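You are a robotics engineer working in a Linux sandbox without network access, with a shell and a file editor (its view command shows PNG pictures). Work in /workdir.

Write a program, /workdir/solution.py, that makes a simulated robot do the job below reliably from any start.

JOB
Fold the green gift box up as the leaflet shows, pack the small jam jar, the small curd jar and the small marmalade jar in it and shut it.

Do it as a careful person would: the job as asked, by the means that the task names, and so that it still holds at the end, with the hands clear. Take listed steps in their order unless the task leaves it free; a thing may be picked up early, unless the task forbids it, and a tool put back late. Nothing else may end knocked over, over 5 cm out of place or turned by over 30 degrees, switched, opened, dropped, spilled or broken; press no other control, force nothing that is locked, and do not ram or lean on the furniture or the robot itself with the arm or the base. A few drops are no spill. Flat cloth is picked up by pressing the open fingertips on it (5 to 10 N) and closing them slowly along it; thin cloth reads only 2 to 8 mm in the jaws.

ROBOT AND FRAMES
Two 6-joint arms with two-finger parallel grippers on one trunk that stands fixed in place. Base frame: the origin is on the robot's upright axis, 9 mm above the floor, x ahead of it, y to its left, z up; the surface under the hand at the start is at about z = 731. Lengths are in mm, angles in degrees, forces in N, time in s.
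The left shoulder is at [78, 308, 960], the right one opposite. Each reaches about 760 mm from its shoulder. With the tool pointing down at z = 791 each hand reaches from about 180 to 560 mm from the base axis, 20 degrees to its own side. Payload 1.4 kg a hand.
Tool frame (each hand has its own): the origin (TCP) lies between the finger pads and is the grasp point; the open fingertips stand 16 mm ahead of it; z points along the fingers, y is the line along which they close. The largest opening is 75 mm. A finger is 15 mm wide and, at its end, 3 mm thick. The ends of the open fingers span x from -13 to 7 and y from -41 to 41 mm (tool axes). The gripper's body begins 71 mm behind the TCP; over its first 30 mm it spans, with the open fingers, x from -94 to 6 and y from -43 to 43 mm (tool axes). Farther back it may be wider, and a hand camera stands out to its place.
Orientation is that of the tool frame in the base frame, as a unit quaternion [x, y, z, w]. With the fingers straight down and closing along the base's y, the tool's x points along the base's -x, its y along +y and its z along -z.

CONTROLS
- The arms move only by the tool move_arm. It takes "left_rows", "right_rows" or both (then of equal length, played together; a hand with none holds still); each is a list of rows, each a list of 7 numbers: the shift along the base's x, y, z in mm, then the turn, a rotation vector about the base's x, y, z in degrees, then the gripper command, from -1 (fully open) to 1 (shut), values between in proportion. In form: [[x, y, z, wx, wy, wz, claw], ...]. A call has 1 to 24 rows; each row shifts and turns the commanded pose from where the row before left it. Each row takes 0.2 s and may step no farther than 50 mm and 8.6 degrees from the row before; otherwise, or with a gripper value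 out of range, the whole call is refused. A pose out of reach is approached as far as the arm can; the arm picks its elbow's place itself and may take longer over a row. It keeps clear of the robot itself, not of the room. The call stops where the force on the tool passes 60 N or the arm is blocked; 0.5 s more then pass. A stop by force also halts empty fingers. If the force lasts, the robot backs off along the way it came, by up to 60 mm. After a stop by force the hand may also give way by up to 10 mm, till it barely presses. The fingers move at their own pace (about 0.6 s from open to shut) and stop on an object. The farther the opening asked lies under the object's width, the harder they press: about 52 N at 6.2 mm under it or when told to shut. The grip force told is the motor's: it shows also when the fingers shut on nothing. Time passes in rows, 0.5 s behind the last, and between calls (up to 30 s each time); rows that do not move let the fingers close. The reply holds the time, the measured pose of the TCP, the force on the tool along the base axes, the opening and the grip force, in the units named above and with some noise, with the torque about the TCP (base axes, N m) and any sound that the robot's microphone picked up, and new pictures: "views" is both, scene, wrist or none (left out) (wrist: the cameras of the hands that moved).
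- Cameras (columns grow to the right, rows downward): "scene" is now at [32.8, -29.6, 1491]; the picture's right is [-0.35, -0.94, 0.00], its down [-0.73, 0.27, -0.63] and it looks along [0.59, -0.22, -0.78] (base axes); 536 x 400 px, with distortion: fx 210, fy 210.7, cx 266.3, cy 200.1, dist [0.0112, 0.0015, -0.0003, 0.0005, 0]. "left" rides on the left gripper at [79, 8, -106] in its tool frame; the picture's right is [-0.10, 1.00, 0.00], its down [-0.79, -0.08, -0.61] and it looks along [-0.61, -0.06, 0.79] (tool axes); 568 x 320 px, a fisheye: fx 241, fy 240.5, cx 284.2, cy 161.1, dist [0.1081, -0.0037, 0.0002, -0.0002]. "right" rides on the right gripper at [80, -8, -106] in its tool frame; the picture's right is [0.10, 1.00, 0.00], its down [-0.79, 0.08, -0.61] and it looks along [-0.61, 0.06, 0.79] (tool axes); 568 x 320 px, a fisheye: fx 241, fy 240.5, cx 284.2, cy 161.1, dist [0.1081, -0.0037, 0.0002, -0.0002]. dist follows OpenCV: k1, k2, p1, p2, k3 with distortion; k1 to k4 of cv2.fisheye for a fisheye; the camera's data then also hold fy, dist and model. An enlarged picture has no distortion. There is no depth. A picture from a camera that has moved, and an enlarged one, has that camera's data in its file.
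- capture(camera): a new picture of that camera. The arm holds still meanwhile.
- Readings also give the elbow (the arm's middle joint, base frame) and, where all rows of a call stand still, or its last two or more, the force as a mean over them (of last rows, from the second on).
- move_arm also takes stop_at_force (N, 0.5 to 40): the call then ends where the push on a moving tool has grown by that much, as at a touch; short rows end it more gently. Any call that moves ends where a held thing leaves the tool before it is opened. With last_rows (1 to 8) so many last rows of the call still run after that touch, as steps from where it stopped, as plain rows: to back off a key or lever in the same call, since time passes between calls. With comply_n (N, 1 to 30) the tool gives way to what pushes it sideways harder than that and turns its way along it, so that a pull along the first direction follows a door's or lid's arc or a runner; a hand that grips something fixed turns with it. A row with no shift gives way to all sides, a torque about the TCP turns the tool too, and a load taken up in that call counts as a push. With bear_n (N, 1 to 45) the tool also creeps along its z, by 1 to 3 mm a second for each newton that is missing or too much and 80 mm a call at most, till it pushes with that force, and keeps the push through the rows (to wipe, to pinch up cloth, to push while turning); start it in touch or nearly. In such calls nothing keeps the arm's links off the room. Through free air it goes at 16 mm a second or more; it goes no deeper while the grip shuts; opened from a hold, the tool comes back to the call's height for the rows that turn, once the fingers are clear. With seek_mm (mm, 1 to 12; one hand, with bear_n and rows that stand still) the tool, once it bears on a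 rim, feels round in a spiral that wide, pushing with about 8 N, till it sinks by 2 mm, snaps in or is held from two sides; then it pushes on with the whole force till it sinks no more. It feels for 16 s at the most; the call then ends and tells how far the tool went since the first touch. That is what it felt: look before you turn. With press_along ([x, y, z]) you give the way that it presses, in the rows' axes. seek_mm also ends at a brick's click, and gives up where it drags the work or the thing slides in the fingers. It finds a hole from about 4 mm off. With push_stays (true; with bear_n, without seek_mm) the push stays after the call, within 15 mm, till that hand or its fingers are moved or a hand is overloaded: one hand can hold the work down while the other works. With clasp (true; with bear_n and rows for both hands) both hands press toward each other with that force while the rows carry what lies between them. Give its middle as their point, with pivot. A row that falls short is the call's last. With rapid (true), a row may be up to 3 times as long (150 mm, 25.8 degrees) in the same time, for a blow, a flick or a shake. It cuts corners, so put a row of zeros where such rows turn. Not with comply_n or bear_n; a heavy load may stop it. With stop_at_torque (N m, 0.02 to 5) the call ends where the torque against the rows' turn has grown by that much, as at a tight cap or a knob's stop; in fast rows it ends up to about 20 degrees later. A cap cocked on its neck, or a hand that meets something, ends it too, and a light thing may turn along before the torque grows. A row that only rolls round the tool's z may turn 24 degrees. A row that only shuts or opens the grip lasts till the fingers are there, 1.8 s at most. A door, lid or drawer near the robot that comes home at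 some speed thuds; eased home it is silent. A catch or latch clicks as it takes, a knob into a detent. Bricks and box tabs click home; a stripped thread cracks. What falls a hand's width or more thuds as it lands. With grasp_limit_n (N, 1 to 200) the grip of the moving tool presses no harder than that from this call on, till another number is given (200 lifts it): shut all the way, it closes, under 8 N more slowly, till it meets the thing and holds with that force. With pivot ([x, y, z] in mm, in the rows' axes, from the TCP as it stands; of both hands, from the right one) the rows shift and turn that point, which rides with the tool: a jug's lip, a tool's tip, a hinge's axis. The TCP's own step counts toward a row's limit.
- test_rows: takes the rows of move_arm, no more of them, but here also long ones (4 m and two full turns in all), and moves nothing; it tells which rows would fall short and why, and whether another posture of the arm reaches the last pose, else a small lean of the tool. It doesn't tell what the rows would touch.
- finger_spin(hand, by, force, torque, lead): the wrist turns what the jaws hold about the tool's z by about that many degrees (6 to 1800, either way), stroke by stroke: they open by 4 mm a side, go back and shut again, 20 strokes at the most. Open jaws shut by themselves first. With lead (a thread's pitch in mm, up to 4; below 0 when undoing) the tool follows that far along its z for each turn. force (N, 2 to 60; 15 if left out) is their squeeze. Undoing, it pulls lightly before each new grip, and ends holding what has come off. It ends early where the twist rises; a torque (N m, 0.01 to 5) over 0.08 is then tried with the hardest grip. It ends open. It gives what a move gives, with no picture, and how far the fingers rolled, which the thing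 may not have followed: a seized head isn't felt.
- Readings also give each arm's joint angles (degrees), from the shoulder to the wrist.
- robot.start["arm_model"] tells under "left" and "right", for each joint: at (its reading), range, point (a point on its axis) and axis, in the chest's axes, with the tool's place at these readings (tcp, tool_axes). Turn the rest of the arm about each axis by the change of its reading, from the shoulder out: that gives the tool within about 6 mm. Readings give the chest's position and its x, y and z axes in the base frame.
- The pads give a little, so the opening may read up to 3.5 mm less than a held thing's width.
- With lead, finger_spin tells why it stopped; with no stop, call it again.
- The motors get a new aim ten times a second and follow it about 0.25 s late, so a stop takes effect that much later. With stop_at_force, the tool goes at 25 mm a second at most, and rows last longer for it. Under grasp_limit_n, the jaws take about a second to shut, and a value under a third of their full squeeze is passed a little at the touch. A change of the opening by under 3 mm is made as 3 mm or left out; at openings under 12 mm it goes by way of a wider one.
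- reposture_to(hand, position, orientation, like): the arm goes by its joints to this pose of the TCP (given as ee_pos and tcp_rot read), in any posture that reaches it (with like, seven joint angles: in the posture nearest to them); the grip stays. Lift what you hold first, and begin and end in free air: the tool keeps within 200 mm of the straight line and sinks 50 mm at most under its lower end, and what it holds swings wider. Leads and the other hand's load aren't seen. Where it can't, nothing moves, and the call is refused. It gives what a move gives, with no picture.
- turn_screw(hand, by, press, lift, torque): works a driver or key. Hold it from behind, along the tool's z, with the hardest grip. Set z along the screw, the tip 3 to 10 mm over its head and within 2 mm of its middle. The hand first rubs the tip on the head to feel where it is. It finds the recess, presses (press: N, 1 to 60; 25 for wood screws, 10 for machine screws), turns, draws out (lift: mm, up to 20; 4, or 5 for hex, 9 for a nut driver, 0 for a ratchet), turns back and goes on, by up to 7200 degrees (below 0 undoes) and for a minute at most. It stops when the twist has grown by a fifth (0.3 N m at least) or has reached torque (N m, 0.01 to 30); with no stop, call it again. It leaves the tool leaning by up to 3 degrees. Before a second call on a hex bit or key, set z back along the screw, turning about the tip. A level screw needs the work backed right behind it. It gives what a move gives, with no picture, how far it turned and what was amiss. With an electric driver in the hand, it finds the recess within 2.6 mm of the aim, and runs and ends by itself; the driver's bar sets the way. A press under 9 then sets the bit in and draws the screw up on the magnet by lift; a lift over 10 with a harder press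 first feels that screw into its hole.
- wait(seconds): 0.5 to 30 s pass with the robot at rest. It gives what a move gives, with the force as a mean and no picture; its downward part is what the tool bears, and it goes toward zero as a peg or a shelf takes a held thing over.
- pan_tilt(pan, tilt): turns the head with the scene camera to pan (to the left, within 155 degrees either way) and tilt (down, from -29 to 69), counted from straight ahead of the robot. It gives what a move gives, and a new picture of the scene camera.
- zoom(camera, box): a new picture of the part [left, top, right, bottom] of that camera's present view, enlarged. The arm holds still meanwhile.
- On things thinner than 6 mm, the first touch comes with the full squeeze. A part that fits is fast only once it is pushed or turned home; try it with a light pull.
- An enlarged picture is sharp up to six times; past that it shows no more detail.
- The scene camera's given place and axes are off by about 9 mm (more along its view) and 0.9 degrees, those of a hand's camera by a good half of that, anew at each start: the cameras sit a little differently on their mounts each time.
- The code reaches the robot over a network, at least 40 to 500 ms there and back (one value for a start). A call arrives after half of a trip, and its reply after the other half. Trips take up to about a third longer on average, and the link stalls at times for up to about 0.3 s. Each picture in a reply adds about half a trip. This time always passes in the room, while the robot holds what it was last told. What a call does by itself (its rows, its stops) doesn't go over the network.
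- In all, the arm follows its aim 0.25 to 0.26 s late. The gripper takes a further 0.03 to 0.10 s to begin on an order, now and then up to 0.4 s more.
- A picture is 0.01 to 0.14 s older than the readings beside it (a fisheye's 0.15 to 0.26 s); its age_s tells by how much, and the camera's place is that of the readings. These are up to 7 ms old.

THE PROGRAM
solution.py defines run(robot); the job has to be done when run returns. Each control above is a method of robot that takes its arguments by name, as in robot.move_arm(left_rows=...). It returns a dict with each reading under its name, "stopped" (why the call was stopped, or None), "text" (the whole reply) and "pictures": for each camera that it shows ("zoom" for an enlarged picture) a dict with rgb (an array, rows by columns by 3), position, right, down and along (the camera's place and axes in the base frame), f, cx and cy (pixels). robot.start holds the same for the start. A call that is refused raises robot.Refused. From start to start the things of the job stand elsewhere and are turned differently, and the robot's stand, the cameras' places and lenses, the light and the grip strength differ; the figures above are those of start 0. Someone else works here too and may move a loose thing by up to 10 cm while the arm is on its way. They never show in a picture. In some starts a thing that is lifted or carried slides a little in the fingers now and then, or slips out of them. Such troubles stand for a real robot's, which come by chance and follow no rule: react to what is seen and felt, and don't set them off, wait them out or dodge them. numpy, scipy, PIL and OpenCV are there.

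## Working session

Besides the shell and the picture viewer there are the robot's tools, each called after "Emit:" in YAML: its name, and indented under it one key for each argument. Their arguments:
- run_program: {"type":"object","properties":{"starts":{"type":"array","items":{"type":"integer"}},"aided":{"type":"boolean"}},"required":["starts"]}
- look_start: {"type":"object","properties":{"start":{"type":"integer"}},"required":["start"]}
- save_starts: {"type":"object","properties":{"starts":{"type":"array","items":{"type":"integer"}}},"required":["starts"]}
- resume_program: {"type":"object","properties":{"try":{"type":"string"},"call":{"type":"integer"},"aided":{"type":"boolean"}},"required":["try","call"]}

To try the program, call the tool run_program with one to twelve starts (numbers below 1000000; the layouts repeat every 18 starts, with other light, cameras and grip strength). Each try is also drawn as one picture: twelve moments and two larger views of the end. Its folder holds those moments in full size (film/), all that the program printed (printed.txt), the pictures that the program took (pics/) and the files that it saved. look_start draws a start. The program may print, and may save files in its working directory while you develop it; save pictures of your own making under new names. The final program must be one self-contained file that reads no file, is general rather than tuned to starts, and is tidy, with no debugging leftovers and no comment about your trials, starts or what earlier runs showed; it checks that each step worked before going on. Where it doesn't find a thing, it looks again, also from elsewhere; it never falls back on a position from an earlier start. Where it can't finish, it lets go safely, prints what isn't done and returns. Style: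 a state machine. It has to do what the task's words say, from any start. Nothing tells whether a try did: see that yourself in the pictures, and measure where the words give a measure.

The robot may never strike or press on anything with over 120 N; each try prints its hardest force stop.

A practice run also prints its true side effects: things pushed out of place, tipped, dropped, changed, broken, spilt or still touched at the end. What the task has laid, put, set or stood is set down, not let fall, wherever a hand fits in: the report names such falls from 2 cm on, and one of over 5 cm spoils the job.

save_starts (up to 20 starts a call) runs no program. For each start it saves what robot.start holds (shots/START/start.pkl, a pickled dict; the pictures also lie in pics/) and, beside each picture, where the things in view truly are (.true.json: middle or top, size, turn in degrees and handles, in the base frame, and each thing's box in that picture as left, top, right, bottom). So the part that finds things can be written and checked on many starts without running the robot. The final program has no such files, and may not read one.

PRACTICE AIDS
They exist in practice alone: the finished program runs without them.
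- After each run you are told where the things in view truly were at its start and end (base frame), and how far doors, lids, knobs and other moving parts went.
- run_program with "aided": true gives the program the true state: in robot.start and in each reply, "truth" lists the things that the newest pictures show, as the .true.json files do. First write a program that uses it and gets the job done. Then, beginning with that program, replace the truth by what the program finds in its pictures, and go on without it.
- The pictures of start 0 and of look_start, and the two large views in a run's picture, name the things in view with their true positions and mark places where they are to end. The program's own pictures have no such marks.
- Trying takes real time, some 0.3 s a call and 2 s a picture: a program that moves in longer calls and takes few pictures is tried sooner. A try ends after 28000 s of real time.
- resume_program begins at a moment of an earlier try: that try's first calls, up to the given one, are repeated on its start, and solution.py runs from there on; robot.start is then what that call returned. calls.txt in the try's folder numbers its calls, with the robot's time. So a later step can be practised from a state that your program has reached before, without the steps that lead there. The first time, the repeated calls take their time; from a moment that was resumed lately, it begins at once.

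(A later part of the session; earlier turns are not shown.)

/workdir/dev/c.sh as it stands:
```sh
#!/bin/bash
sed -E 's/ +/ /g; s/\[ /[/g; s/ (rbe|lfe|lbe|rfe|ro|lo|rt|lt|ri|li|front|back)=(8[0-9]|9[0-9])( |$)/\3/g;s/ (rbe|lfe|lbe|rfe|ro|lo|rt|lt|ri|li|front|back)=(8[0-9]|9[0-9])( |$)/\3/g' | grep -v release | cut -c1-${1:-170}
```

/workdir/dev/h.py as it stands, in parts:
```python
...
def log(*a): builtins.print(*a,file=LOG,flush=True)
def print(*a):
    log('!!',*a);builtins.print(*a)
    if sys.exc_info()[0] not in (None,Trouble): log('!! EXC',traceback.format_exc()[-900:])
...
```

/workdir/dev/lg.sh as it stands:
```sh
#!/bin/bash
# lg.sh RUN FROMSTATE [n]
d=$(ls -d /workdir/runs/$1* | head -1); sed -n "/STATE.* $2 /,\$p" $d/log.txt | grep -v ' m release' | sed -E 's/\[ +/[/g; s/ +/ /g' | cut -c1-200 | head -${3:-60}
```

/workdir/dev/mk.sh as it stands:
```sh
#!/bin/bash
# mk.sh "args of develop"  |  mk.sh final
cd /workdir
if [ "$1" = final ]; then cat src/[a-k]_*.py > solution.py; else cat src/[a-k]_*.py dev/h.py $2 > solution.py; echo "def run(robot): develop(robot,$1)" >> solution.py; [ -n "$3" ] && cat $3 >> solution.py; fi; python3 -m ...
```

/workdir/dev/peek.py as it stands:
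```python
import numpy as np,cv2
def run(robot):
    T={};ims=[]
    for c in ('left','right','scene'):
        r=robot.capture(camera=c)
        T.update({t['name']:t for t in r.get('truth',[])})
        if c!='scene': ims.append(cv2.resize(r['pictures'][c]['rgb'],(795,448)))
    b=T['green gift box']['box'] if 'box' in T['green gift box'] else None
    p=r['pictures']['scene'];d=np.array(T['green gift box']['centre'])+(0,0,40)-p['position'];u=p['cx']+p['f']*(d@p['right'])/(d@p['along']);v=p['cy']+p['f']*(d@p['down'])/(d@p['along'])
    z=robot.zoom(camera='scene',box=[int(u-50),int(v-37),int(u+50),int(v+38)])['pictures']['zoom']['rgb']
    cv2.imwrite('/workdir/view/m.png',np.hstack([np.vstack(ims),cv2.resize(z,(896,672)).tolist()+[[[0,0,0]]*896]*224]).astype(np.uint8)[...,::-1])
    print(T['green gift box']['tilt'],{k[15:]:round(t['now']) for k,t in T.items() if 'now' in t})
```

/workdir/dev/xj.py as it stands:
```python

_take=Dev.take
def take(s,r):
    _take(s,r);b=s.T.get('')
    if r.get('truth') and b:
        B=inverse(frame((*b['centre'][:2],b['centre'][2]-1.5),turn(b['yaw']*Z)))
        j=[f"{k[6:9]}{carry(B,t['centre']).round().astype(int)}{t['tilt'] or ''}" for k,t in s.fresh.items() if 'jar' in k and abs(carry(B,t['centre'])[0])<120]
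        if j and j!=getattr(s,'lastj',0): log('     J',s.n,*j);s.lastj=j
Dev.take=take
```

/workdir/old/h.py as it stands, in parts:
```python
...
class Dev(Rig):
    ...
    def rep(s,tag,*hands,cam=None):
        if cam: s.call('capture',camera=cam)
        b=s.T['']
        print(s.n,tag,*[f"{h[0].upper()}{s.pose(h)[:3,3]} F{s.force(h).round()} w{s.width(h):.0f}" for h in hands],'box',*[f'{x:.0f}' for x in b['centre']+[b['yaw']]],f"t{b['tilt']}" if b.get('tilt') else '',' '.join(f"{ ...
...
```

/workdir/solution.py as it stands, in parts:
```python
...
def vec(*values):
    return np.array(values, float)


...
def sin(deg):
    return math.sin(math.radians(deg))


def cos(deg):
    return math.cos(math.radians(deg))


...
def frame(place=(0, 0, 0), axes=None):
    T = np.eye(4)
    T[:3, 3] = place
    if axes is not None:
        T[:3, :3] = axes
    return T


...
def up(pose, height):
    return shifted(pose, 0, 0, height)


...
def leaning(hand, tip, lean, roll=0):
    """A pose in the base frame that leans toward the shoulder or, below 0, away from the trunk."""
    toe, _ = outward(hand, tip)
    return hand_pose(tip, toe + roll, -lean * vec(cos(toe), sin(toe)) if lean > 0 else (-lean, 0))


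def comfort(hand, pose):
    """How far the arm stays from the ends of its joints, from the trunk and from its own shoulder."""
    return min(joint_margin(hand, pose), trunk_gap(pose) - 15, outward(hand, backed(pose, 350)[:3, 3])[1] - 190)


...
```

```bash
cd /workdir && grep ' J ' runs/129_start67/log.txt | tail -8; cat src/i_jars.py; cp dev/peek.py solution.py
```

```text
     J 442 jam[-1  3 24] cur[-49 -13  24] mar[ 46 -26  24]
     J 448 jam[-1  3 24] cur[-50 -13  24] mar[ 46 -27  24]
     J 450 jam[-1  3 24] cur[-50 -13  24] mar[ 45 -27  24]
     J 487 jam[-1  3 24] cur[-50 -13  24] mar[ 45 -27  24]1
     J 488 jam[-2  3 24] cur[-50 -13  24] mar[ 45 -27  24]2
     J 489 jam[-2  3 24] cur[-50 -13  24] mar[ 45 -27  24]
     J 511 jam[-2  3 24] cur[-50 -13  24] mar[ 45 -25  24]
     J 512 jam[-1  3 24] cur[-50 -13  24] mar[ 45 -25  24]


# ---------------------------------------------------------------- jars

JAR_COUNT, JAR_GRIP = 3, 25
SLOTS = {"left": [(0, 9), (-49, -3), (49, -3)], "right": [(0, 9), (49, -3), (-49, -3)]}
PACKING_ROOM = at_height(both_halves([(130, -90), (170, 110), (110, 220)]), 0)


def hand_for(point):
    return "left" if point[1] > 0 else "right"


def in_box(rig, jar):
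    return np.all(abs(carry(inverse(rig.box), jar.middle)[:2]) < (HALF_X, HALF_Y))


def spots_in_box(rig, jars):
    return [carry(inverse(rig.box), jar.middle)[:2] for jar in jars if jar.upright and in_box(rig, jar)][:JAR_COUNT]


def slots_for(spots):
    return min(itertools.permutations(SLOTS["left"], len(spots)), key=lambda slots: np.sum(np.subtract(slots, spots) ** 2))


def jars_on_table(job):
    """The middles of the jars that stand outside the box. If the hands hide one, they wait elsewhere."""
    rig, table, jars = job.rig, job.table, []

    def with_those_in(picture, camera):
        seen = [jar for jar in find_jars(picture, camera, rig.box[2, 3])
                if table.margin(jar.middle) > 0 and jar.middle[0] < 850]
        job.filled = max(job.filled, set(slots_for(spots_in_box(rig, seen))), key=len)
        return distinct(jars + [jar for jar in seen if not in_box(rig, jar)])

    def missing():
        return len(jars) + len(job.filled) < JAR_COUNT

    for waiting in ((), (330, 230, 40)):
        rig.travel({hand: aside(rig, hand, *waiting) for hand in HANDS})
        for along in np.linspace(table.ends[0], table.ends[1] - 500, 3):
            strip = list(itertools.product((0, 520), (along, along + 500), rig.box[2:3, 3]))
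            picture = rig.close_up(carry(table.frame, strip))
            jars = with_those_in(picture, rig.head_camera(picture))
        for hand in HANDS:
            if missing():
                jars = with_those_in(*rig.view(hand))
        if not missing():
            return [jar.middle for jar in jars[:JAR_COUNT - len(job.filled)]]
    raise Trouble("a jar isn't in view")


def grasp_comfort(table, hand, pose, others):
    """How far a hand that is round a jar stays from its limits, the leaflet and the other jars."""
    fingers = carry(pose, list(itertools.product((6, -25), (-42, 42), (0,))) + [(6, 0, -25), (-50, 0, -45)])
    gaps = [np.linalg.norm(fingers - other, axis=1).min() - 30 for other in others]
    corners = carry(pose, HAND_CORNERS)
    return min(comfort(hand, pose), comfort(hand, up(pose, 60)), table.leaflet_gap(corners).min() - 5,
               corners[:, 2].min() - pose[2, 3] + JAR_HEIGHT / 2, *gaps)


def jar_grasp(table, hand, middle, others, destination):
    """The plainest grasp, in the base frame, that is comfortable here and at destination(grasp, middle)."""
    def merit(way):
        pose = leaning(hand, middle + 7 * Z, *way) @ frame((5, 0, 8))
        least = min(grasp_comfort(table, hand, end, others) for end in (pose, destination(pose, middle)))
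        return 10 * min(least, 12) - abs(way[0] - 8) - abs(way[1]) / 6 - 150 * abs(pose[2, 1]), pose

    return max(map(merit, itertools.product(range(-45, 66, 5), range(-90, 91, 15))), key=lambda pair: pair[0])[1]


def sight_jar(rig, hand, middle, others):
    """Where the hand's camera sees the jar near middle. The size that it sees tells the hand's true height."""
    picture, camera = rig.view(hand)
    seen = [jar.middle for jar in find_jars(picture, camera, rig.box[2, 3])
            if np.linalg.norm(jar.middle - middle) < 130 and not in_box(rig, jar)
            and all(np.linalg.norm(jar.middle - other) > 30 for other in others)]
    require(seen, "the jar has gone")
    rough = min(seen, key=lambda point: np.linalg.norm(point - middle))
    exact = ranged(picture, camera, rough)
    if exact is None or abs(exact[2] - rough[2]) > 25:
        return rough
    rig.trim[hand][2] += rough[2] - exact[2]
    return vec(*exact[:2], rough[2])


def take_jar(rig, table, hand, middle, others, destination):
    """Grips the jar that was seen at middle. Returns the hand's pose now and at the destination."""
    for _ in range(4):
        pose = jar_grasp(table, hand, middle, others, destination)
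        rig.travel({hand: Goal(inverse(rig.box) @ up(pose, 60), FULL_OPENING)}, grasp_limit_n=200)
        before, middle = middle, sight_jar(rig, hand, middle, others)
        if np.linalg.norm(middle - before) < 12:
            break
    pose = shifted(pose, *(middle - before))
    rig.go(hand, inverse(rig.box) @ up(pose, 35))
    rig.settle(hand, tolerance=2)
    rig.go(hand, inverse(rig.box) @ pose, speed=80)
    require(abs(rig.lag(hand)[2]) < 8, "the fingers have met something")
    rig.go(hand, Goal(inverse(rig.box) @ pose, 0), grasp_limit_n=JAR_GRIP, rest=5)
    require_jar(rig, hand)
    return inverse(rig.box) @ pose, inverse(rig.box) @ destination(pose, middle)


def holds_jar(rig, hand):
    return rig.opening[hand] == 0 and 34 < rig.width(hand) < 48


def require_jar(rig, hand):
    require(holds_jar(rig, hand), f"the {hand} hand holds no jar")


def set_down(rig, hand, pose, clear, tolerance=20):
    rig.go(hand, Goal(pose, push=-2 * Z), speed=50)
    require_jar(rig, hand)
    require(rig.lag(hand)[2] > -tolerance, "the jar has met something on its way down")
    rig.go(hand, Goal(pose, 53), None, None, up(pose, clear), grasp_limit_n=200)


@contextlib.contextmanager
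def carrying(rig, hand, origin):
    """Whatever goes wrong on the way, a jar that is still held is stood back where it was."""
    try:
        yield
    except Trouble:
        if holds_jar(rig, hand):
            rig.go(hand, *[up(pose, 100 - pose[2, 3]) for pose in (rig.pose(hand), origin)], up(origin, 25))
            set_down(rig, hand, origin, 60)
        raise


def parking_spot(table, room, middle, others):
    spots = at_height(GRID[::4, ::4].reshape(-1, 2), middle[2])
    spots = spots[(table.margin(spots) > 55) & (table.leaflet_gap(spots) > 70) & (spots[:, 0] > 300)]
    spots = [spot for spot in spots if hand_for(spot) == hand_for(middle) and room(spot) > 10
             and all(np.linalg.norm(spot - other) > 100 for other in others)]
    require(spots, "there is no room for a jar")
    return min(spots, key=lambda spot: np.linalg.norm(spot - middle) - 10 * min(room(spot), 35))


def move_jar(rig, table, middle, spot, others):
    hand = hand_for(middle)

    def destination(grasp, middle):
        swing = outward(hand, spot)[0] - outward(hand, middle)[0]
        return about(spot, swing * Z) @ shifted(grasp, *(spot - middle))

    here, there = take_jar(rig, table, hand, middle, others, destination)
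    crossing = any(np.linalg.norm(np.linspace(middle, spot, 20) - other, axis=1).min() < 80 for other in others)
    with carrying(rig, hand, here):
        rig.go(hand, *[up(end, 60 if crossing else 24) for end in (here, there)])
        set_down(rig, hand, there, 60)


def park_jars(job, area, reach):
    """Stands the jars outside an area and within a reach of the shoulders. Returns their middles."""
    def room(middle):
        return min(reach - outward(hand_for(middle), middle)[1], gap_to(area, middle) - 30)

    for _ in range(3 * JAR_COUNT):
        jars = jars_on_table(job)
        if all(room(middle) > 0 for middle in jars):
            return jars
        middle, *others = sorted(jars, key=lambda middle: (room(middle) > 0, -abs(middle[1])))
        move_jar(job.rig, job.table, middle, parking_spot(job.table, room, middle, others), others)
    raise Trouble("a jar is still in the way")


def clear_jars(job):
    park_jars(job, work_area(job.table, job.rig.box, job.plan), 630)


def pack_jar(job, middle, others):
    rig, hand = job.rig, hand_for(middle)
    side, slot = 1 if hand == "right" else -1, next(slot for slot in SLOTS[hand] if slot not in job.filled)

    def destination(grasp, middle):
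        closing = math.degrees(math.atan2(grasp[1, 1], grasp[0, 1]))
        return rig.box @ frame((*slot, BOARD + JAR_HEIGHT / 2), turn((-90 * side - closing) * Z)) @ shifted(grasp, *-middle)

    here, inside = take_jar(rig, job.table, hand, middle, others, destination)
    halfway = frame((220 * side, -10, 115), between(here, inside, 0.6)[:3, :3])
    with carrying(rig, hand, here):
        rig.go(hand, up(here, 60), halfway, up(inside, 85))
        require_jar(rig, hand)
        rig.look(hand)
        rig.go(hand, up(inside, 72), up(inside, 48), speed=80)
        rig.settle(hand, tolerance=2)
        set_down(rig, hand, inside, 90, tolerance=12)
    job.filled.add(slot)
    rig.go(hand, beside(hand))


def shift_jar(rig, spot, slot):
    hand, side = ("right", 1) if spot[0] > 0 else ("left", -1)
    here, there = (sided(hand, hand_pose((side * x + 3, np.clip(y, -17, 17), 29), 180, (8, -y / 3))) for x, y in (spot, slot))
    rig.travel({hand: beside(hand)})
    rig.travel({hand: Goal(up(here, 60), 56)})
    rig.look(hand)
    rig.go(hand, up(here, 42))
    rig.settle(hand, tolerance=2)
    rig.go(hand, Goal(here, push=-Z), speed=40)
    rig.go(hand, Goal(here, 0), grasp_limit_n=JAR_GRIP, rest=5)
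    require_jar(rig, hand)
    rig.go(hand, up(here, 9), up(there, 9), speed=50)
    rig.settle(hand, tolerance=2)
    set_down(rig, hand, there, 85)
    rig.go(hand, beside(hand))


def arrange_jars(job):
    """Stands packed jars back in their slots. Elsewhere they would be in the way of the next jar, a wing or the flap."""
    rig = job.rig
    for _ in range(2 * len(job.filled)):
        rig.look("scene")
        picture = rig.close_up(carry(rig.box, np.concatenate(box_outlines(rig.folds))))
        spots = spots_in_box(rig, find_jars(picture, rig.head_camera(picture), rig.box[2, 3] + BOARD))
        slots = slots_for(spots)
        job.filled = max(set(slots), job.filled, key=len)
        astray = [(spot, slot) for spot, slot in zip(spots, slots) if abs(spot[0] - slot[0]) > 7.5 or spot[1] < -19]
        if not astray:
            return
        shift_jar(rig, *min(astray, key=lambda pair: abs(pair[1][0])))
        rig.travel({hand: aside(rig, hand) for hand in HANDS})


def pack_jars(job):
    for _ in range(2 * JAR_COUNT):
        jars = park_jars(job, [hull(carry(job.rig.box, PACKING_ROOM))], 520)
        arrange_jars(job)
        if not jars:
            return
        hands = [hand_for(middle) for middle in jars]
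        jars.sort(key=lambda middle: (-hands.count(hand_for(middle)), abs(middle[1])))
        pack_jar(job, jars[0], jars[1:])
    raise Trouble("a jar is still outside")
```

Emit:
resume_program:
  try: "129_start67"
  call: 488
  aided: true

```text
start 67: the program ran to its end; ended at 897 s after 4 calls; force stops 0; side effects: preserves box lid is still touched; picture: runs/138_start67/film.png
truly, at the start (base frame, mm): green gift box middle [363.0, 27.0, 743.0], turned -177.0 degrees; small jam jar middle [570.0, 295.0, 762.0], turned 24.0 degrees; green gift box inside top [363.0, 23.0, 745.0], turned -177.0 degrees; small curd jar middle [475.0, 206.0, 762.0], turned -15.0 degrees; small marmalade jar middle [351.0, -322.0, 762.0], turned -1.0 degrees; green gift box right lid wing middle [266.0, -142.0, 743.0], turned to 0.0 degrees (shut 90.0, open 0.0); green gift box lid middle [371.0, -137.0, 743.0], turned to -0.0 degrees (shut 90.0, open 0.0); green gift box right back ear middle [254.0, -60.0, 743.0], turned to 0.0 degrees (shut 90.0, open 0.0); green gift box back wall middle [367.0, -56.0, 743.0], turned to -0.0 degrees (shut 90.0, open 0.0); green gift box front wall middle [359.0, 110.0, 743.0], turned to 0.0 degrees (shut 90.0, open 0.0); green gift box tuck flap middle [374.0, -215.0, 743.0], turned to -0.0 degrees (shut 90.0, open 0.0); green gift box left front ear middle [472.0, 114.0, 743.0], turned to -0.0 degrees (shut 90.0, open 0.0); green gift box left lid wing middle [476.0, -132.0, 743.0], turned to 0.0 degrees (shut 90.0, open 0.0); green gift box right outer wall middle [238.0, 21.0, 743.0], turned to -0.0 degrees (shut 90.0, open 0.0); green gift box right front ear middle [247.0, 103.0, 743.0], turned to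 -0.0 degrees (shut 90.0, open 0.0); green gift box left back ear middle [479.0, -49.0, 743.0], turned to 0.0 degrees (shut 90.0, open 0.0)
truly, at the end (base frame, mm): green gift box middle [400.0, 21.0, 743.0], turned -89.0 degrees; small jam jar middle [403.0, 23.0, 765.0], turned -64.0 degrees; small curd jar middle [386.0, 71.0, 765.0], turned -97.0 degrees; green gift box tuck flap middle [356.0, 20.0, 813.0], turned to 97.0 degrees (shut 90.0, open 0.0); green gift box lid middle [409.0, 21.0, 823.0], turned to 74.2 degrees (shut 90.0, open 0.0); green gift box front wall middle [347.0, 20.0, 774.0], turned to 87.8 degrees (shut 90.0, open 0.0); green gift box right lid wing middle [403.0, -61.0, 801.0], turned to 88.6 degrees (shut 90.0, open 0.0); green gift box right wall top middle [402.0, -69.0, 806.0], turned to 93.6 degrees (shut 90.0, open 0.0); green gift box left lid wing middle [399.0, 104.0, 801.0], turned to 88.6 degrees (shut 90.0, open 0.0); green gift box left wall top middle [398.0, 111.0, 806.0], turned to 93.1 degrees (shut 90.0, open 0.0); green gift box right front ear middle [371.0, -70.0, 774.0], turned to 89.4 degrees (shut 90.0, open 0.0); green gift box right inner wall middle [401.0, -65.0, 775.0], turned to 85.8 degrees (shut 90.0, open 0.0); green gift box left front ear middle [368.0, 111.0, 774.0], turned to 89.4 degrees (shut 90.0, open 0.0); green gift box right outer wall middle [402.0, -72.0, 775.0], turned to 89.5 degrees (shut 90.0, open 0.0); green gift box back wall middle [454.0, 22.0, 775.0], turned to 85.8 degrees (shut 90.0, open 0.0); green gift box left inner wall middle [398.0, 108.0, 775.0], turned to 86.3 degrees (shut 90.0, open 0.0)
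truly, parts that move: green gift box right lid wing turns from 90 (shut) to 0 (open) degrees: 0 at the start, 0 to 143.1 on the way, 88.6 at the end; green gift box lid turns from 90 (shut) to 0 (open) degrees: -0 at the start, -63.7 to 74.2 on the way, 74.2 at the end; green gift box right back ear turns from 90 (shut) to 0 (open) degrees: 0 at the start, -45.9 to 171.4 on the way, 89.4 at the end; green gift box back wall turns from 90 (shut) to 0 (open) degrees: -0 at the start, -0 to 152.4 on the way, 85.8 at the end; green gift box front wall turns from 90 (shut) to 0 (open) degrees: 0 at the start, 0 to 154.6 on the way, 87.8 at the end; green gift box tuck flap turns from 90 (shut) to 0 (open) degrees: -0 at the start, -0 to 133.5 on the way, 97 at the end; green gift box left front ear turns from 90 (shut) to 0 (open) degrees: -0 at the start, -53.1 to 172 on the way, 89.4 at the end; green gift box left lid wing turns from 90 (shut) to 0 (open) degrees: 0 at the start, -4.3 to 143.3 on the way, 88.6 at the end
0 {'tuck flap': 97, 'lid': 74, 'front wall': 88, 'right lid wing': 89, 'right wall top': 94, 'left lid wing': 89, 'left wall top': 93, 'right front ear': 89, 'right inner wall': 86, 'left front ear': 89, 'right outer wall': 90, 'back wall': 86, 'left inner wall': 86, 'left outer wall': 90}
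```

View /workdir/view/m.png

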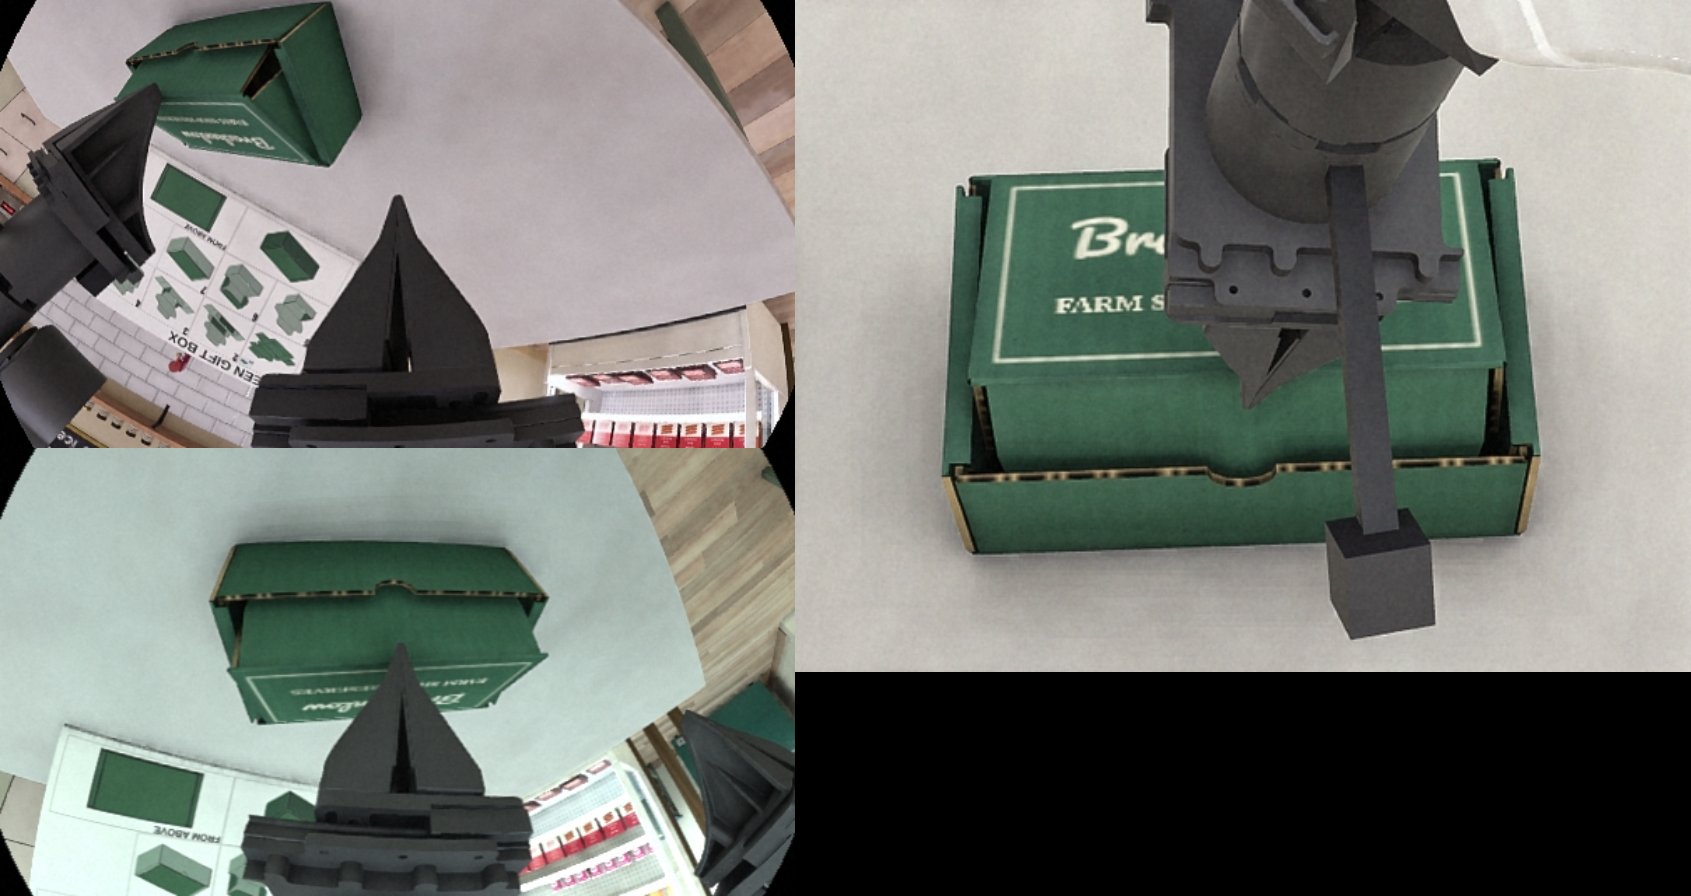

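```bash
cd /workdir && python3 - <<'EOF'
import re,glob
for f in sorted(glob.glob('runs/129_start*/log.txt')):
    J={};out=[];st=None
    for l in open(f):
        if l.startswith('STATE'):
            st=l.split()[2]
            if st in('WINGS','FLAP','LID','TUCK') : out.append(st[0]+':'+' '.join(f'{v[0]},{v[1]}' for k,v in sorted(J.items(),key=lambda kv:kv[1][0])))
        if ' J ' in l:
            for k,v in re.findall(r'(\w+)\[([^\]]*)\]',l): J[k]=list(map(int,v.split()))
    print(f[14:16],' | '.join(out))
EOF
dev/lg.sh 129_start67 PACK 140 | grep -e pack_jar -e set_down -e ' J ' -e arrange | dev/c.sh | head -40
```

```text
55 W:-49,-9 1,4 49,-4 | F:-48,-14 2,1 49,-8 | L:-49,-12 2,3 50,-6 | T:-49,-12 2,3 50,-6
56 W:-51,-6 -1,9 47,-7 | F:-50,-12 -1,5 47,-9 | L:-49,-12 -1,5 48,-9 | T:-50,-11 -2,6 49,-7
57 W:-47,-7 -3,5 47,-8 | F:-47,-10 -3,2 46,-11 | L:-47,-10 -3,1 47,-12 | T:-48,-9 -4,2 45,-9
59 
61 W:-50,-7 -1,7 50,-7 | F:-50,-16 0,-2 50,-16 | L:-50,-17 -1,-4 50,-16 | T:-48,-17 1,-3 47,-25
63 W:-51,-6 -1,5 48,-8 | F:-52,-14 -1,0 48,-14 | L:-50,-14 0,-1 49,-14
64 
65 W:-48,-6 3,8 50,-6 | F:-48,-7 2,7 48,-10 | L:-47,-6 2,7 49,-10 | T:-48,-7 1,7 46,-12
67 W:-49,-8 -1,7 50,-8 | F:-49,-13 -1,3 50,-12 | L:-49,-12 -1,3 50,-12 | T:-50,-13 -1,3 45,-27 | L:-50,-13 -2,3 45,-27 | T:-50,-13 -2,3 45,-27
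68 W:-46,-7 3,8 48,-7 | F:-46,6 5,22 48,4 | L:-46,6 4,21 47,3 | L:-38,-28 16,-29 62,-28 | T:-34,-24 10,-20 58,-22
71 W:-48,-6 -4,4 50,-9 | F:-48,-10 -4,-2 50,-10 | L:-48,-10 -5,-2 50,-9 | T:-47,-10 -3,-3 48,-12
79 W:-48,-7 -1,5 50,-7 | F:-48,-12 -2,0 49,-10 | L:-49,-13 -2,0 49,-11 | T:-48,-13 -2,-1 48,-12
 343 m set_down L[-271 144 15] lag[0 5 3] F[0 0 -2] w42.8
 344 m set_down L[-269 149 78] lag[-2 1 0] F[0 0 1] w52.9
 J 356 jam[-1 10 106]1
 356 m pack_jar L[-4 5 102] lag[0 4 4] F[0 0 1] w42.8
 357 look pack_jar l #60 60/75 err[-7.7 3.8] -0.1
 J 358 jam[-2 7 70]1
 358 m pack_jar L[-5 5 65] lag[1 4 4] F[0 0 0] w42.8
 J 359 jam[-1 9 70]
 359 m pack_jar L[-4 7 66] lag[0 2 4] F[0 0 2] w42.8
 J 360 jam[2 10 74]
 360 m pack_jar L[-3 10 69] lag[-1 -1 0] F[0 0 2] w42.8
 J 361 jam[-1 7 24]
 361 m set_down L[-5 6 18] lag[1 3 4] F[0 0 -2] w42.8
 362 m set_down L[-3 7 111] lag[0 2 0] F[0 0 1] w52.9
 363 m pack_jar L[-189 -15 140] lag[-1 0 0] F[0 0 1] w52.9
 368 look arrange_jars s #61 446/456 err[-7.8 3.7] -0.0
 J 375 jam[-1 7 24] mar[49 -6 104]
 375 m pack_jar R[54 -6 99] lag[-2 3 7] F[0 0 2] w42.8
 J 376 jam[-1 7 24] mar[49 -5 104]
 376 look pack_jar r #62 194/221 err[-8.4 3.4] -0.0
 J 377 jam[-1 7 24] mar[49 -6 66]
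 377 m pack_jar R[54 -6 63] lag[-2 3 7] F[0 0 1] w42.8
 J 378 jam[-1 7 24] mar[48 -5 66]
 378 m pack_jar R[54 -4 63] lag[-2 1 6] F[0 0 4] w42.8
 J 379 jam[-1 7 24] mar[47 -4 72]
 379 m pack_jar R[53 -4 68] lag[0 1 1] F[0 0 4] w42.8
 J 380 jam[-1 7 24] mar[50 -8 24]
 380 m set_down R[56 -8 18] lag[-3 5 3] F[0 0 -3] w42.8
 381 m set_down R[53 -3 111] lag[-1 0 0] F[0 0 2] w52.8
 382 m pack_jar R[190 -15 140] lag[0 0 0] F[0 0 0] w52.8
 387 look arrange_jars s #63 438/448 err[-8.5 3.4] -0.0
 J 395 jam[-1 7 24] cur[-46 -2 108] mar[50 -8 24]
 395 m pack_jar L[-53 -5 101] lag[1 2 5] F[0 0 2] w42.4
 396 look pack_jar l #64 169/203 err[-8.8 3.4] 0.0
 J 397 jam[-1 7 24] cur[-47 -3 72] mar[50 -8 24]
 397 m pack_jar L[-54 -6 64] lag[1 3 5] F[0 0 1] w42.4
 J 398 jam[-1 7 24] cur[-46 -2 74] mar[50 -8 24]
 398 m pack_jar L[-53 -4 67] lag[1 1 3] F[0 0 2] w42.4
 399 m pack_jar L[-53 -3 67] lag[1 0 2] F[0 0 3] w42.4
 J 400 jam[-1 7 24] cur[-46 -2 76] mar[50 -8 24]
```

```bash
cd /workdir && grep -B14 -A3 '^!!' runs/129_start71/log.txt | dev/c.sh; echo; grep -B9 -A8 'LOST' runs/129_start56/log.txt | grep -v ' J ' | dev/c.sh; sed -n '/^def slide_blank/,$p' src/g_plan.py
```

```text
 J 410 jam[-49 -6 104]1 cur[-3 5 22]
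 410 look pack_jar l #70 203/214 err[-8.2 -0.4] -0.2
 J 411 jam[-49 -7 68]1 cur[-3 5 22]
 411 m pack_jar L[-54 -7 62] lag[3 4 7] F[0 0 1] w42.6
 J 412 jam[-47 -6 68]1 cur[-3 5 22]
 412 m pack_jar L[-53 -6 63] lag[2 3 6] F[0 0 4] w42.6
 J 413 jam[-45 -4 74]1 cur[-3 5 22]
 413 m pack_jar L[-52 -4 68] lag[1 1 1] F[0 0 4] w42.6
 J 414 jam[-32 8 62]6 cur[-3 5 22]
 414 m set_down L[-39 7 51] lag[-13 -10 -30] F[2 3 -16] w42.6
 J 415 cur[-4 4 22]
 415 m carrying L[-329 175 32] lag[-1 6 11] F[0 0 2] w42.6
 416 m set_down L[-330 175 12] lag[0 5 6] F[0 1 -2] w42.6
 417 m set_down L[-331 181 77] lag[0 0 1] F[0 0 1] w52.6
!! Trying to pack the jars: the jar has met something on its way down.

 70 m glide L[-227 -77 5] lag[0 -5 -3] F[-1 0 -3] w0.0 R[87 49 -1] lag[11 -1 0] F[0 -3 -3] w0.0
 71 m glide L[-233 -82 5] lag[1 -3 -2] F[-1 0 -4] w0.0 R[86 31 -1] lag[11 0 0] F[0 -3 -3] w0.0
 72 m glide L[-238 -84 4] lag[1 -2 -2] F[-1 0 -4] w0.0 R[87 13 -1] lag[11 1 0] F[0 -3 -3] w0.0
 73 m glide L[-242 -85 5] lag[0 -3 -3] F[-1 -1 -4] w0.0 R[85 -3 -1] lag[11 -1 0] F[0 -3 -3] w0.0
 74 m glide L[-250 -90 5] lag[2 -1 -3] F[-1 0 -4] w0.0 R[84 -19 -1] lag[11 -2 0] F[-1 -3 -3] w0.0
 75 m glide L[-253 -94 5] lag[1 1 -3] F[0 0 -4] w0.0 R[82 -39 -1] lag[11 0 -1] F[0 -3 -3] w0.0
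 76 m glide L[-257 -98 4] lag[1 2 -2] F[0 0 -4] w0.0 R[80 -54 -1] lag[11 -3 -1] F[-1 -3 -4] w0.0
 77 m glide L[-260 -99 5] lag[0 0 -3] F[0 -1 -4] w0.0 R[76 -72 -1] lag[12 -4 -1] F[-1 -3 -4] w0.0
 78 m slide_blank L[-260 -100 83] lag[0 2 2] F[0 0 1] w0.0 R[77 -71 80] lag[0 -1 -1] F[0 0 1] w0.0
 79 LOST slide_blank #5 [(21, 234), (34, 263)] box 462 -45 -139 
!! Trying to slide the blank within reach: the box doesn't look as it should.
def slide_blank(rig, corners, path):
    def pose(hand, place, seated):
        return inverse(rig.box) @ gliding(hand, place, corners[hand][seated])

    rig.travel({hand: Goal(up(pose(hand, rig.box, 0), 70), 0) for hand in HANDS})
    for hand in HANDS:
        rig.look(hand)
    require(offset(rig.box, path[0])[0] < 30, "the blank has moved")
    path[0] = rig.box
    rig.move({hand: [up(pose(hand, rig.box, 0), 12)] for hand in HANDS})
    rig.settle(*HANDS, tolerance=3)
    rig.move({hand: [Goal(pose(hand, rig.box, 0), push=-3 * Z)] for hand in HANDS}, speed=40)

    floor, drag = {hand: -rig.lag(hand)[2] for hand in HANDS}, dict.fromkeys(HANDS, 2.0)

    def glide(place, ways):
        """Each finger learns from its lag how hard the table drags at it."""
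        goals = {}
        for hand, way in ways.items():
            seated = pose(hand, place, 1)
            inward = unit((seated - pose(hand, place, 0))[:3, 3]) + unit((pose(OTHER[hand], place, 1) - seated)[:3, 3])
            down = 2.8 - 0.8 * (rig.box[0, :3] @ way)
            goals[hand] = [Goal(up(seated, floor[hand]), push=drag[hand] * way + 0.75 * inward - down * Z)]
        rig.move(goals, speed=60)
        for hand, way in ways.items():
            drag[hand] = np.clip(drag[hand] + 0.09 * rig.lag(hand) @ way, 0.2, 7)

    places = path[:1] + [between(a, b, share) for a, b in zip(path, path[1:]) for share in (0.5, 1)]
    for place in places:
        steps = {hand: (pose(hand, place, 1) - rig.goal[hand].pose)[:3, 3] * (1, 1, 0) for hand in HANDS}
        ways = {hand: step / max(3, np.linalg.norm(step)) for hand, step in steps.items()}
        for _ in range(4):
            glide(place, ways)
            if max(rig.lag(hand) @ ways[hand] for hand in HANDS) < (4 if place is places[-1] else 10):
                break
    place = (spanned_by(*(rig.pose(hand)[:2, 3] for hand in HANDS))
             @ inverse(spanned_by(*(corners[hand][1] for hand in HANDS))))
    rig.move({hand: [rig.pose(hand), up(rig.pose(hand), 15), up(rig.pose(hand), 80)] for hand in HANDS})
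    rig.expect_box(10, 4, rig.box @ place)
    for hand in HANDS:
        rig.look(hand)


def place_blank(job):
    rig, target = job.rig, job.plan.sideways
    for _ in range(6):
        slide = remoteness(rig.box, target) > 22 and best_slide(job.table, rig.box, target)
        if not slide:
            break
        slide_blank(rig, slide.corners, slide.path)
    require(remoteness(rig.box, target) < 50, "the blank doesn't slide to its place")
```

```bash
cd /workdir && sed -n '/^TIP/,+12p' src/c_arm.py; sed -n '/^def pointing/,$p' src/c_arm.py; grep -A32 '^!!' runs/129_start71/log.txt | grep -v -e jars_on -e ' J ' | dev/c.sh | tail -16;  grep -A75 '^!!' runs/129_start71/log.txt | grep -e set_down | dev/c.sh
```

```text
TIP = frame((0.5, 0, 15.5))
FULL_OPENING = 75.0
HAND_CORNERS = [(x, side * y, z) for side in (-1, 1) for x, y, z in (
    (0, 41, 0), (-94, 44, -84), (0, 60, -70), (-138, 28, -130), (-138, 28, -205), (106, 23, -113))]
SHOULDER = {"left": vec(60, 300, 960), "right": vec(60, -300, 960)}
SHOULDER_OUT, UPPER_ARM, FOREARM, FOREARM_BEND, WRIST_LINK = 20.0, 264.0, 252.2, 13.76, 74.0
WRIST_TO_TIP = vec(44.0, 0, 166.0) + TIP[:3, 3]
LOWEST = vec(-140, -88, 2, -88, -88, -118)
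HIGHEST = vec(140, 118, 175, 88, 88, 118)
STIFFNESS = np.radians(vec(80, 80, 80, 10, 10, 10))  # N m for each degree that a joint gives
FRICTION = vec(0.15, 0.33, 0.3, 0.25, 0.25, 0.2)  # degrees that a joint trails its aim


def pointing(tip, wrist, camera):
    """Fingers at tip, with the wrist and the camera lying in the given directions from them."""
    z = -unit(wrist)
    x = unit(camera - z * (camera @ z))
    return frame(tip, np.column_stack([x, np.cross(z, x), z]))


def trunk_gap(pose):
    """About how far a hand is from the robot's trunk."""
    x, y, z = carry(pose, (-20, 0, -103))
    height = (z - 850) / 100
    return x - 247 + 36.5 * height + 13 * max(height, -1.4) ** 2 + 0.8 * max(0, abs(y) - 380)


def finger_edges(opening):
    """Points on the fingers' outline as the hand's camera sees it, and the directions there."""
    corners = np.array([(6.3, 21, -59.5), (6.3, 7.4, -27.1), (6.3, 2.7, -0.3), (6.3, 0, -0.3),
                        (-6.2, 0, -0.3), (-34.3, 1.35, -31.5)]) + (0, opening / 2 + 0.5, 0)
    spans = ((8, 0.03, 0.9), (8, 0.1, 0.92), (2, 0.4, 0.6), (3, 0.3, 0.8), (10, 0.1, 1.0))
    points, directions = [], []
    for side in (-1, 1):
        ends = corners * (1, side, 1)
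        for a, b, (count, first, last) in zip(ends, ends[1:], spans):
            points += [a + (b - a) * t for t in np.linspace(first, last, count)]
            directions += [side * unit(b - a)] * count
    return np.array(points), np.array(directions)


def image_normals(picture, points, directions):
    pixels = picture.project(points)
    along = picture.project(points + 0.3 * directions) - pixels
    along /= np.linalg.norm(along, axis=1, keepdims=True) + 1e-9
    return pixels, np.column_stack([-along[:, 1], along[:, 0]])


def calibrate_mount(picture, nominal, opening):
    """Where the camera truly sits on the hand, from the open fingers in its picture.

    Returns that frame and the share of the fingers' outline that fits it.
    """
    points, directions = finger_edges(opening)
    change = np.zeros(6)
    for reach in (20, 14, 9, 5, 3):
        view = inverse(nudged(nominal, change))
        pixels, normals = image_normals(picture, carry(view, points), directions @ view[:3, :3].T)
        offsets = np.arange(-reach, reach + 0.1, 0.5)
        light = picture.colours(pixels[:, None] + offsets[:, None] * normals[:, None]).max(-1)
        found, strength = steepest_rise(light, offsets, np.roll(light, 4, 1) < 95)
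        seen = pixels + found[:, None] * normals

        def residuals(c):
            now = picture.project(carry(inverse(nudged(nominal, c)), points))
            return ((now - seen) * normals).sum(1)[strength > 25]

        change, _ = solve(residuals, change, vec(4, 4, 4, 0.3, 0.3, 0.3), reach / 6)
    return nudged(nominal, change), np.sum(abs(residuals(change)) < 0.6) / len(points)
 425 m search_box L[-439 -130 239] lag[-1 2 1] F[0 0 1] w66.6 R[438 -186 240] lag[1 -1 0] F[0 0 -1] w13.9
 427 look search_box s #71 458/466 err[-7.3 0.9] -0.0
STATE 427 TURN box 421 10 -89 rt=93
STATE 427 PACK box 421 10 -89 rt=93 jam[575, 349, 757] cur[425, 14, 760] mar[339, -411, 757]
 432 look arrange_jars s #73 460/469 err[-7.2 0.9] -0.1
 434 m take_jar L[-336 157 78] lag[1 -1 0] F[0 0 -1] w72.5
 436 m take_jar L[-338 154 53] lag[2 1 0] F[0 0 -1] w72.5
 437 m take_jar L[-335 155 53] lag[-1 0 0] F[0 0 -1] w72.5
 438 m take_jar L[-335 155 18] lag[-1 0 -1] F[0 0 -1] w72.5
 439 m take_jar L[-335 154 14] lag[-1 1 4] F[0 0 0] w42.4
 440 m pack_jar L[-54 -6 100] lag[2 3 6] F[0 -1 2] w42.4
 441 look pack_jar l #74 204/215 err[-8.3 0.4] -0.0
 442 m pack_jar L[-55 -8 63] lag[3 5 6] F[0 0 1] w42.4
 443 m pack_jar L[-53 -4 68] lag[1 1 1] F[1 0 1] w42.4
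 444 m pack_jar L[-51 -3 66] lag[-1 0 3] F[0 -1 3] w42.4
 445 m pack_jar L[-52 -5 67] lag[0 2 2] F[0 -1 3] w42.4
 447 m set_down L[-55 -6 21] lag[3 3 0] F[1 0 -4] w42.4
 448 m set_down L[-53 -2 112] lag[1 -1 -1] F[0 0 1] w53.4
 467 m set_down R[57 -9 19] lag[-4 6 3] F[0 1 -3] w42.9
 468 m set_down R[54 -3 112] lag[-1 0 0] F[0 0 1] w52.9
```

```bash
cd /workdir && dev/mk.sh final && cat > /tmp/t.py <<'EOF'
import sys; sys.path.insert(0,'/workdir')
from solution import *
for z in (731,750):
  for ang in (-40,0,25):
    out=[]
    for r in (400,440,460,480,500,520):
        m=vec(60+r*cos(ang),300+r*sin(ang),z+20)
        best=[l for l in range(-45,66,5) if min(comfort('left',p:=leaning('left',m+7*Z,l)@frame((5,0,8))),comfort('left',up(p,60)))>=12]
        out.append((r,min(best) if best else None))
    print(z,ang,out)
EOF
python3 /tmp/t.py
```

```text
731 -40 [(400, -10), (440, -5), (460, 0), (480, 5), (500, 10), (520, 15)]
731 0 [(400, -10), (440, -5), (460, 0), (480, 5), (500, 10), (520, 15)]
731 25 [(400, -10), (440, -5), (460, 0), (480, 5), (500, 10), (520, 15)]
750 -40 [(400, -10), (440, 0), (460, 0), (480, 5), (500, 10), (520, 15)]
750 0 [(400, -5), (440, 0), (460, 0), (480, 5), (500, 10), (520, 15)]
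750 25 [(400, -10), (440, 0), (460, 0), (480, 5), (500, 10), (520, 15)]
```

```bash
cd /workdir && cat > /tmp/e.py <<'EOF'
import sys; sys.path.insert(0,'dev'); from ed import F
f=F('i_')
f.rep('''SLOTS = {"left": [(0, 9), (-49, -3), (49, -3)], "right": [(0, 9), (49, -3), (-49, -3)]}''','''SLOTS = {"left": [(0, -3), (-50, 10), (50, 10)], "right": [(0, -3), (50, 10), (-50, 10)]}''')
EOF
python3 /tmp/e.py; dev/mk.sh "" dev/xj.py; python3 dev/dry.py "4,7" END 2>&1 | tail -12; dev/mk.sh "" dev/xj.py
```

```text
  File "/workdir/dev/dry.py", line 86, in <module>
    try: job.state=st;STEPS[st].work(job)
                      ~~~~~~~~~~~~~~^^^^^
  File "/workdir/src/i_jars.py", line 230, in pack_jars
    arrange_jars(job)
    ~~~~~~~~~~~~^^^^^
  File "/workdir/src/i_jars.py", line 216, in arrange_jars
    picture = rig.close_up(carry(rig.box, np.concatenate(box_outlines(rig.folds))))
  File "/workdir/src/e_rig.py", line 247, in close_up
    whole = self.overview
            ^^^^^^^^^^^^^
AttributeError: 'Dry' object has no attribute 'overview'
```

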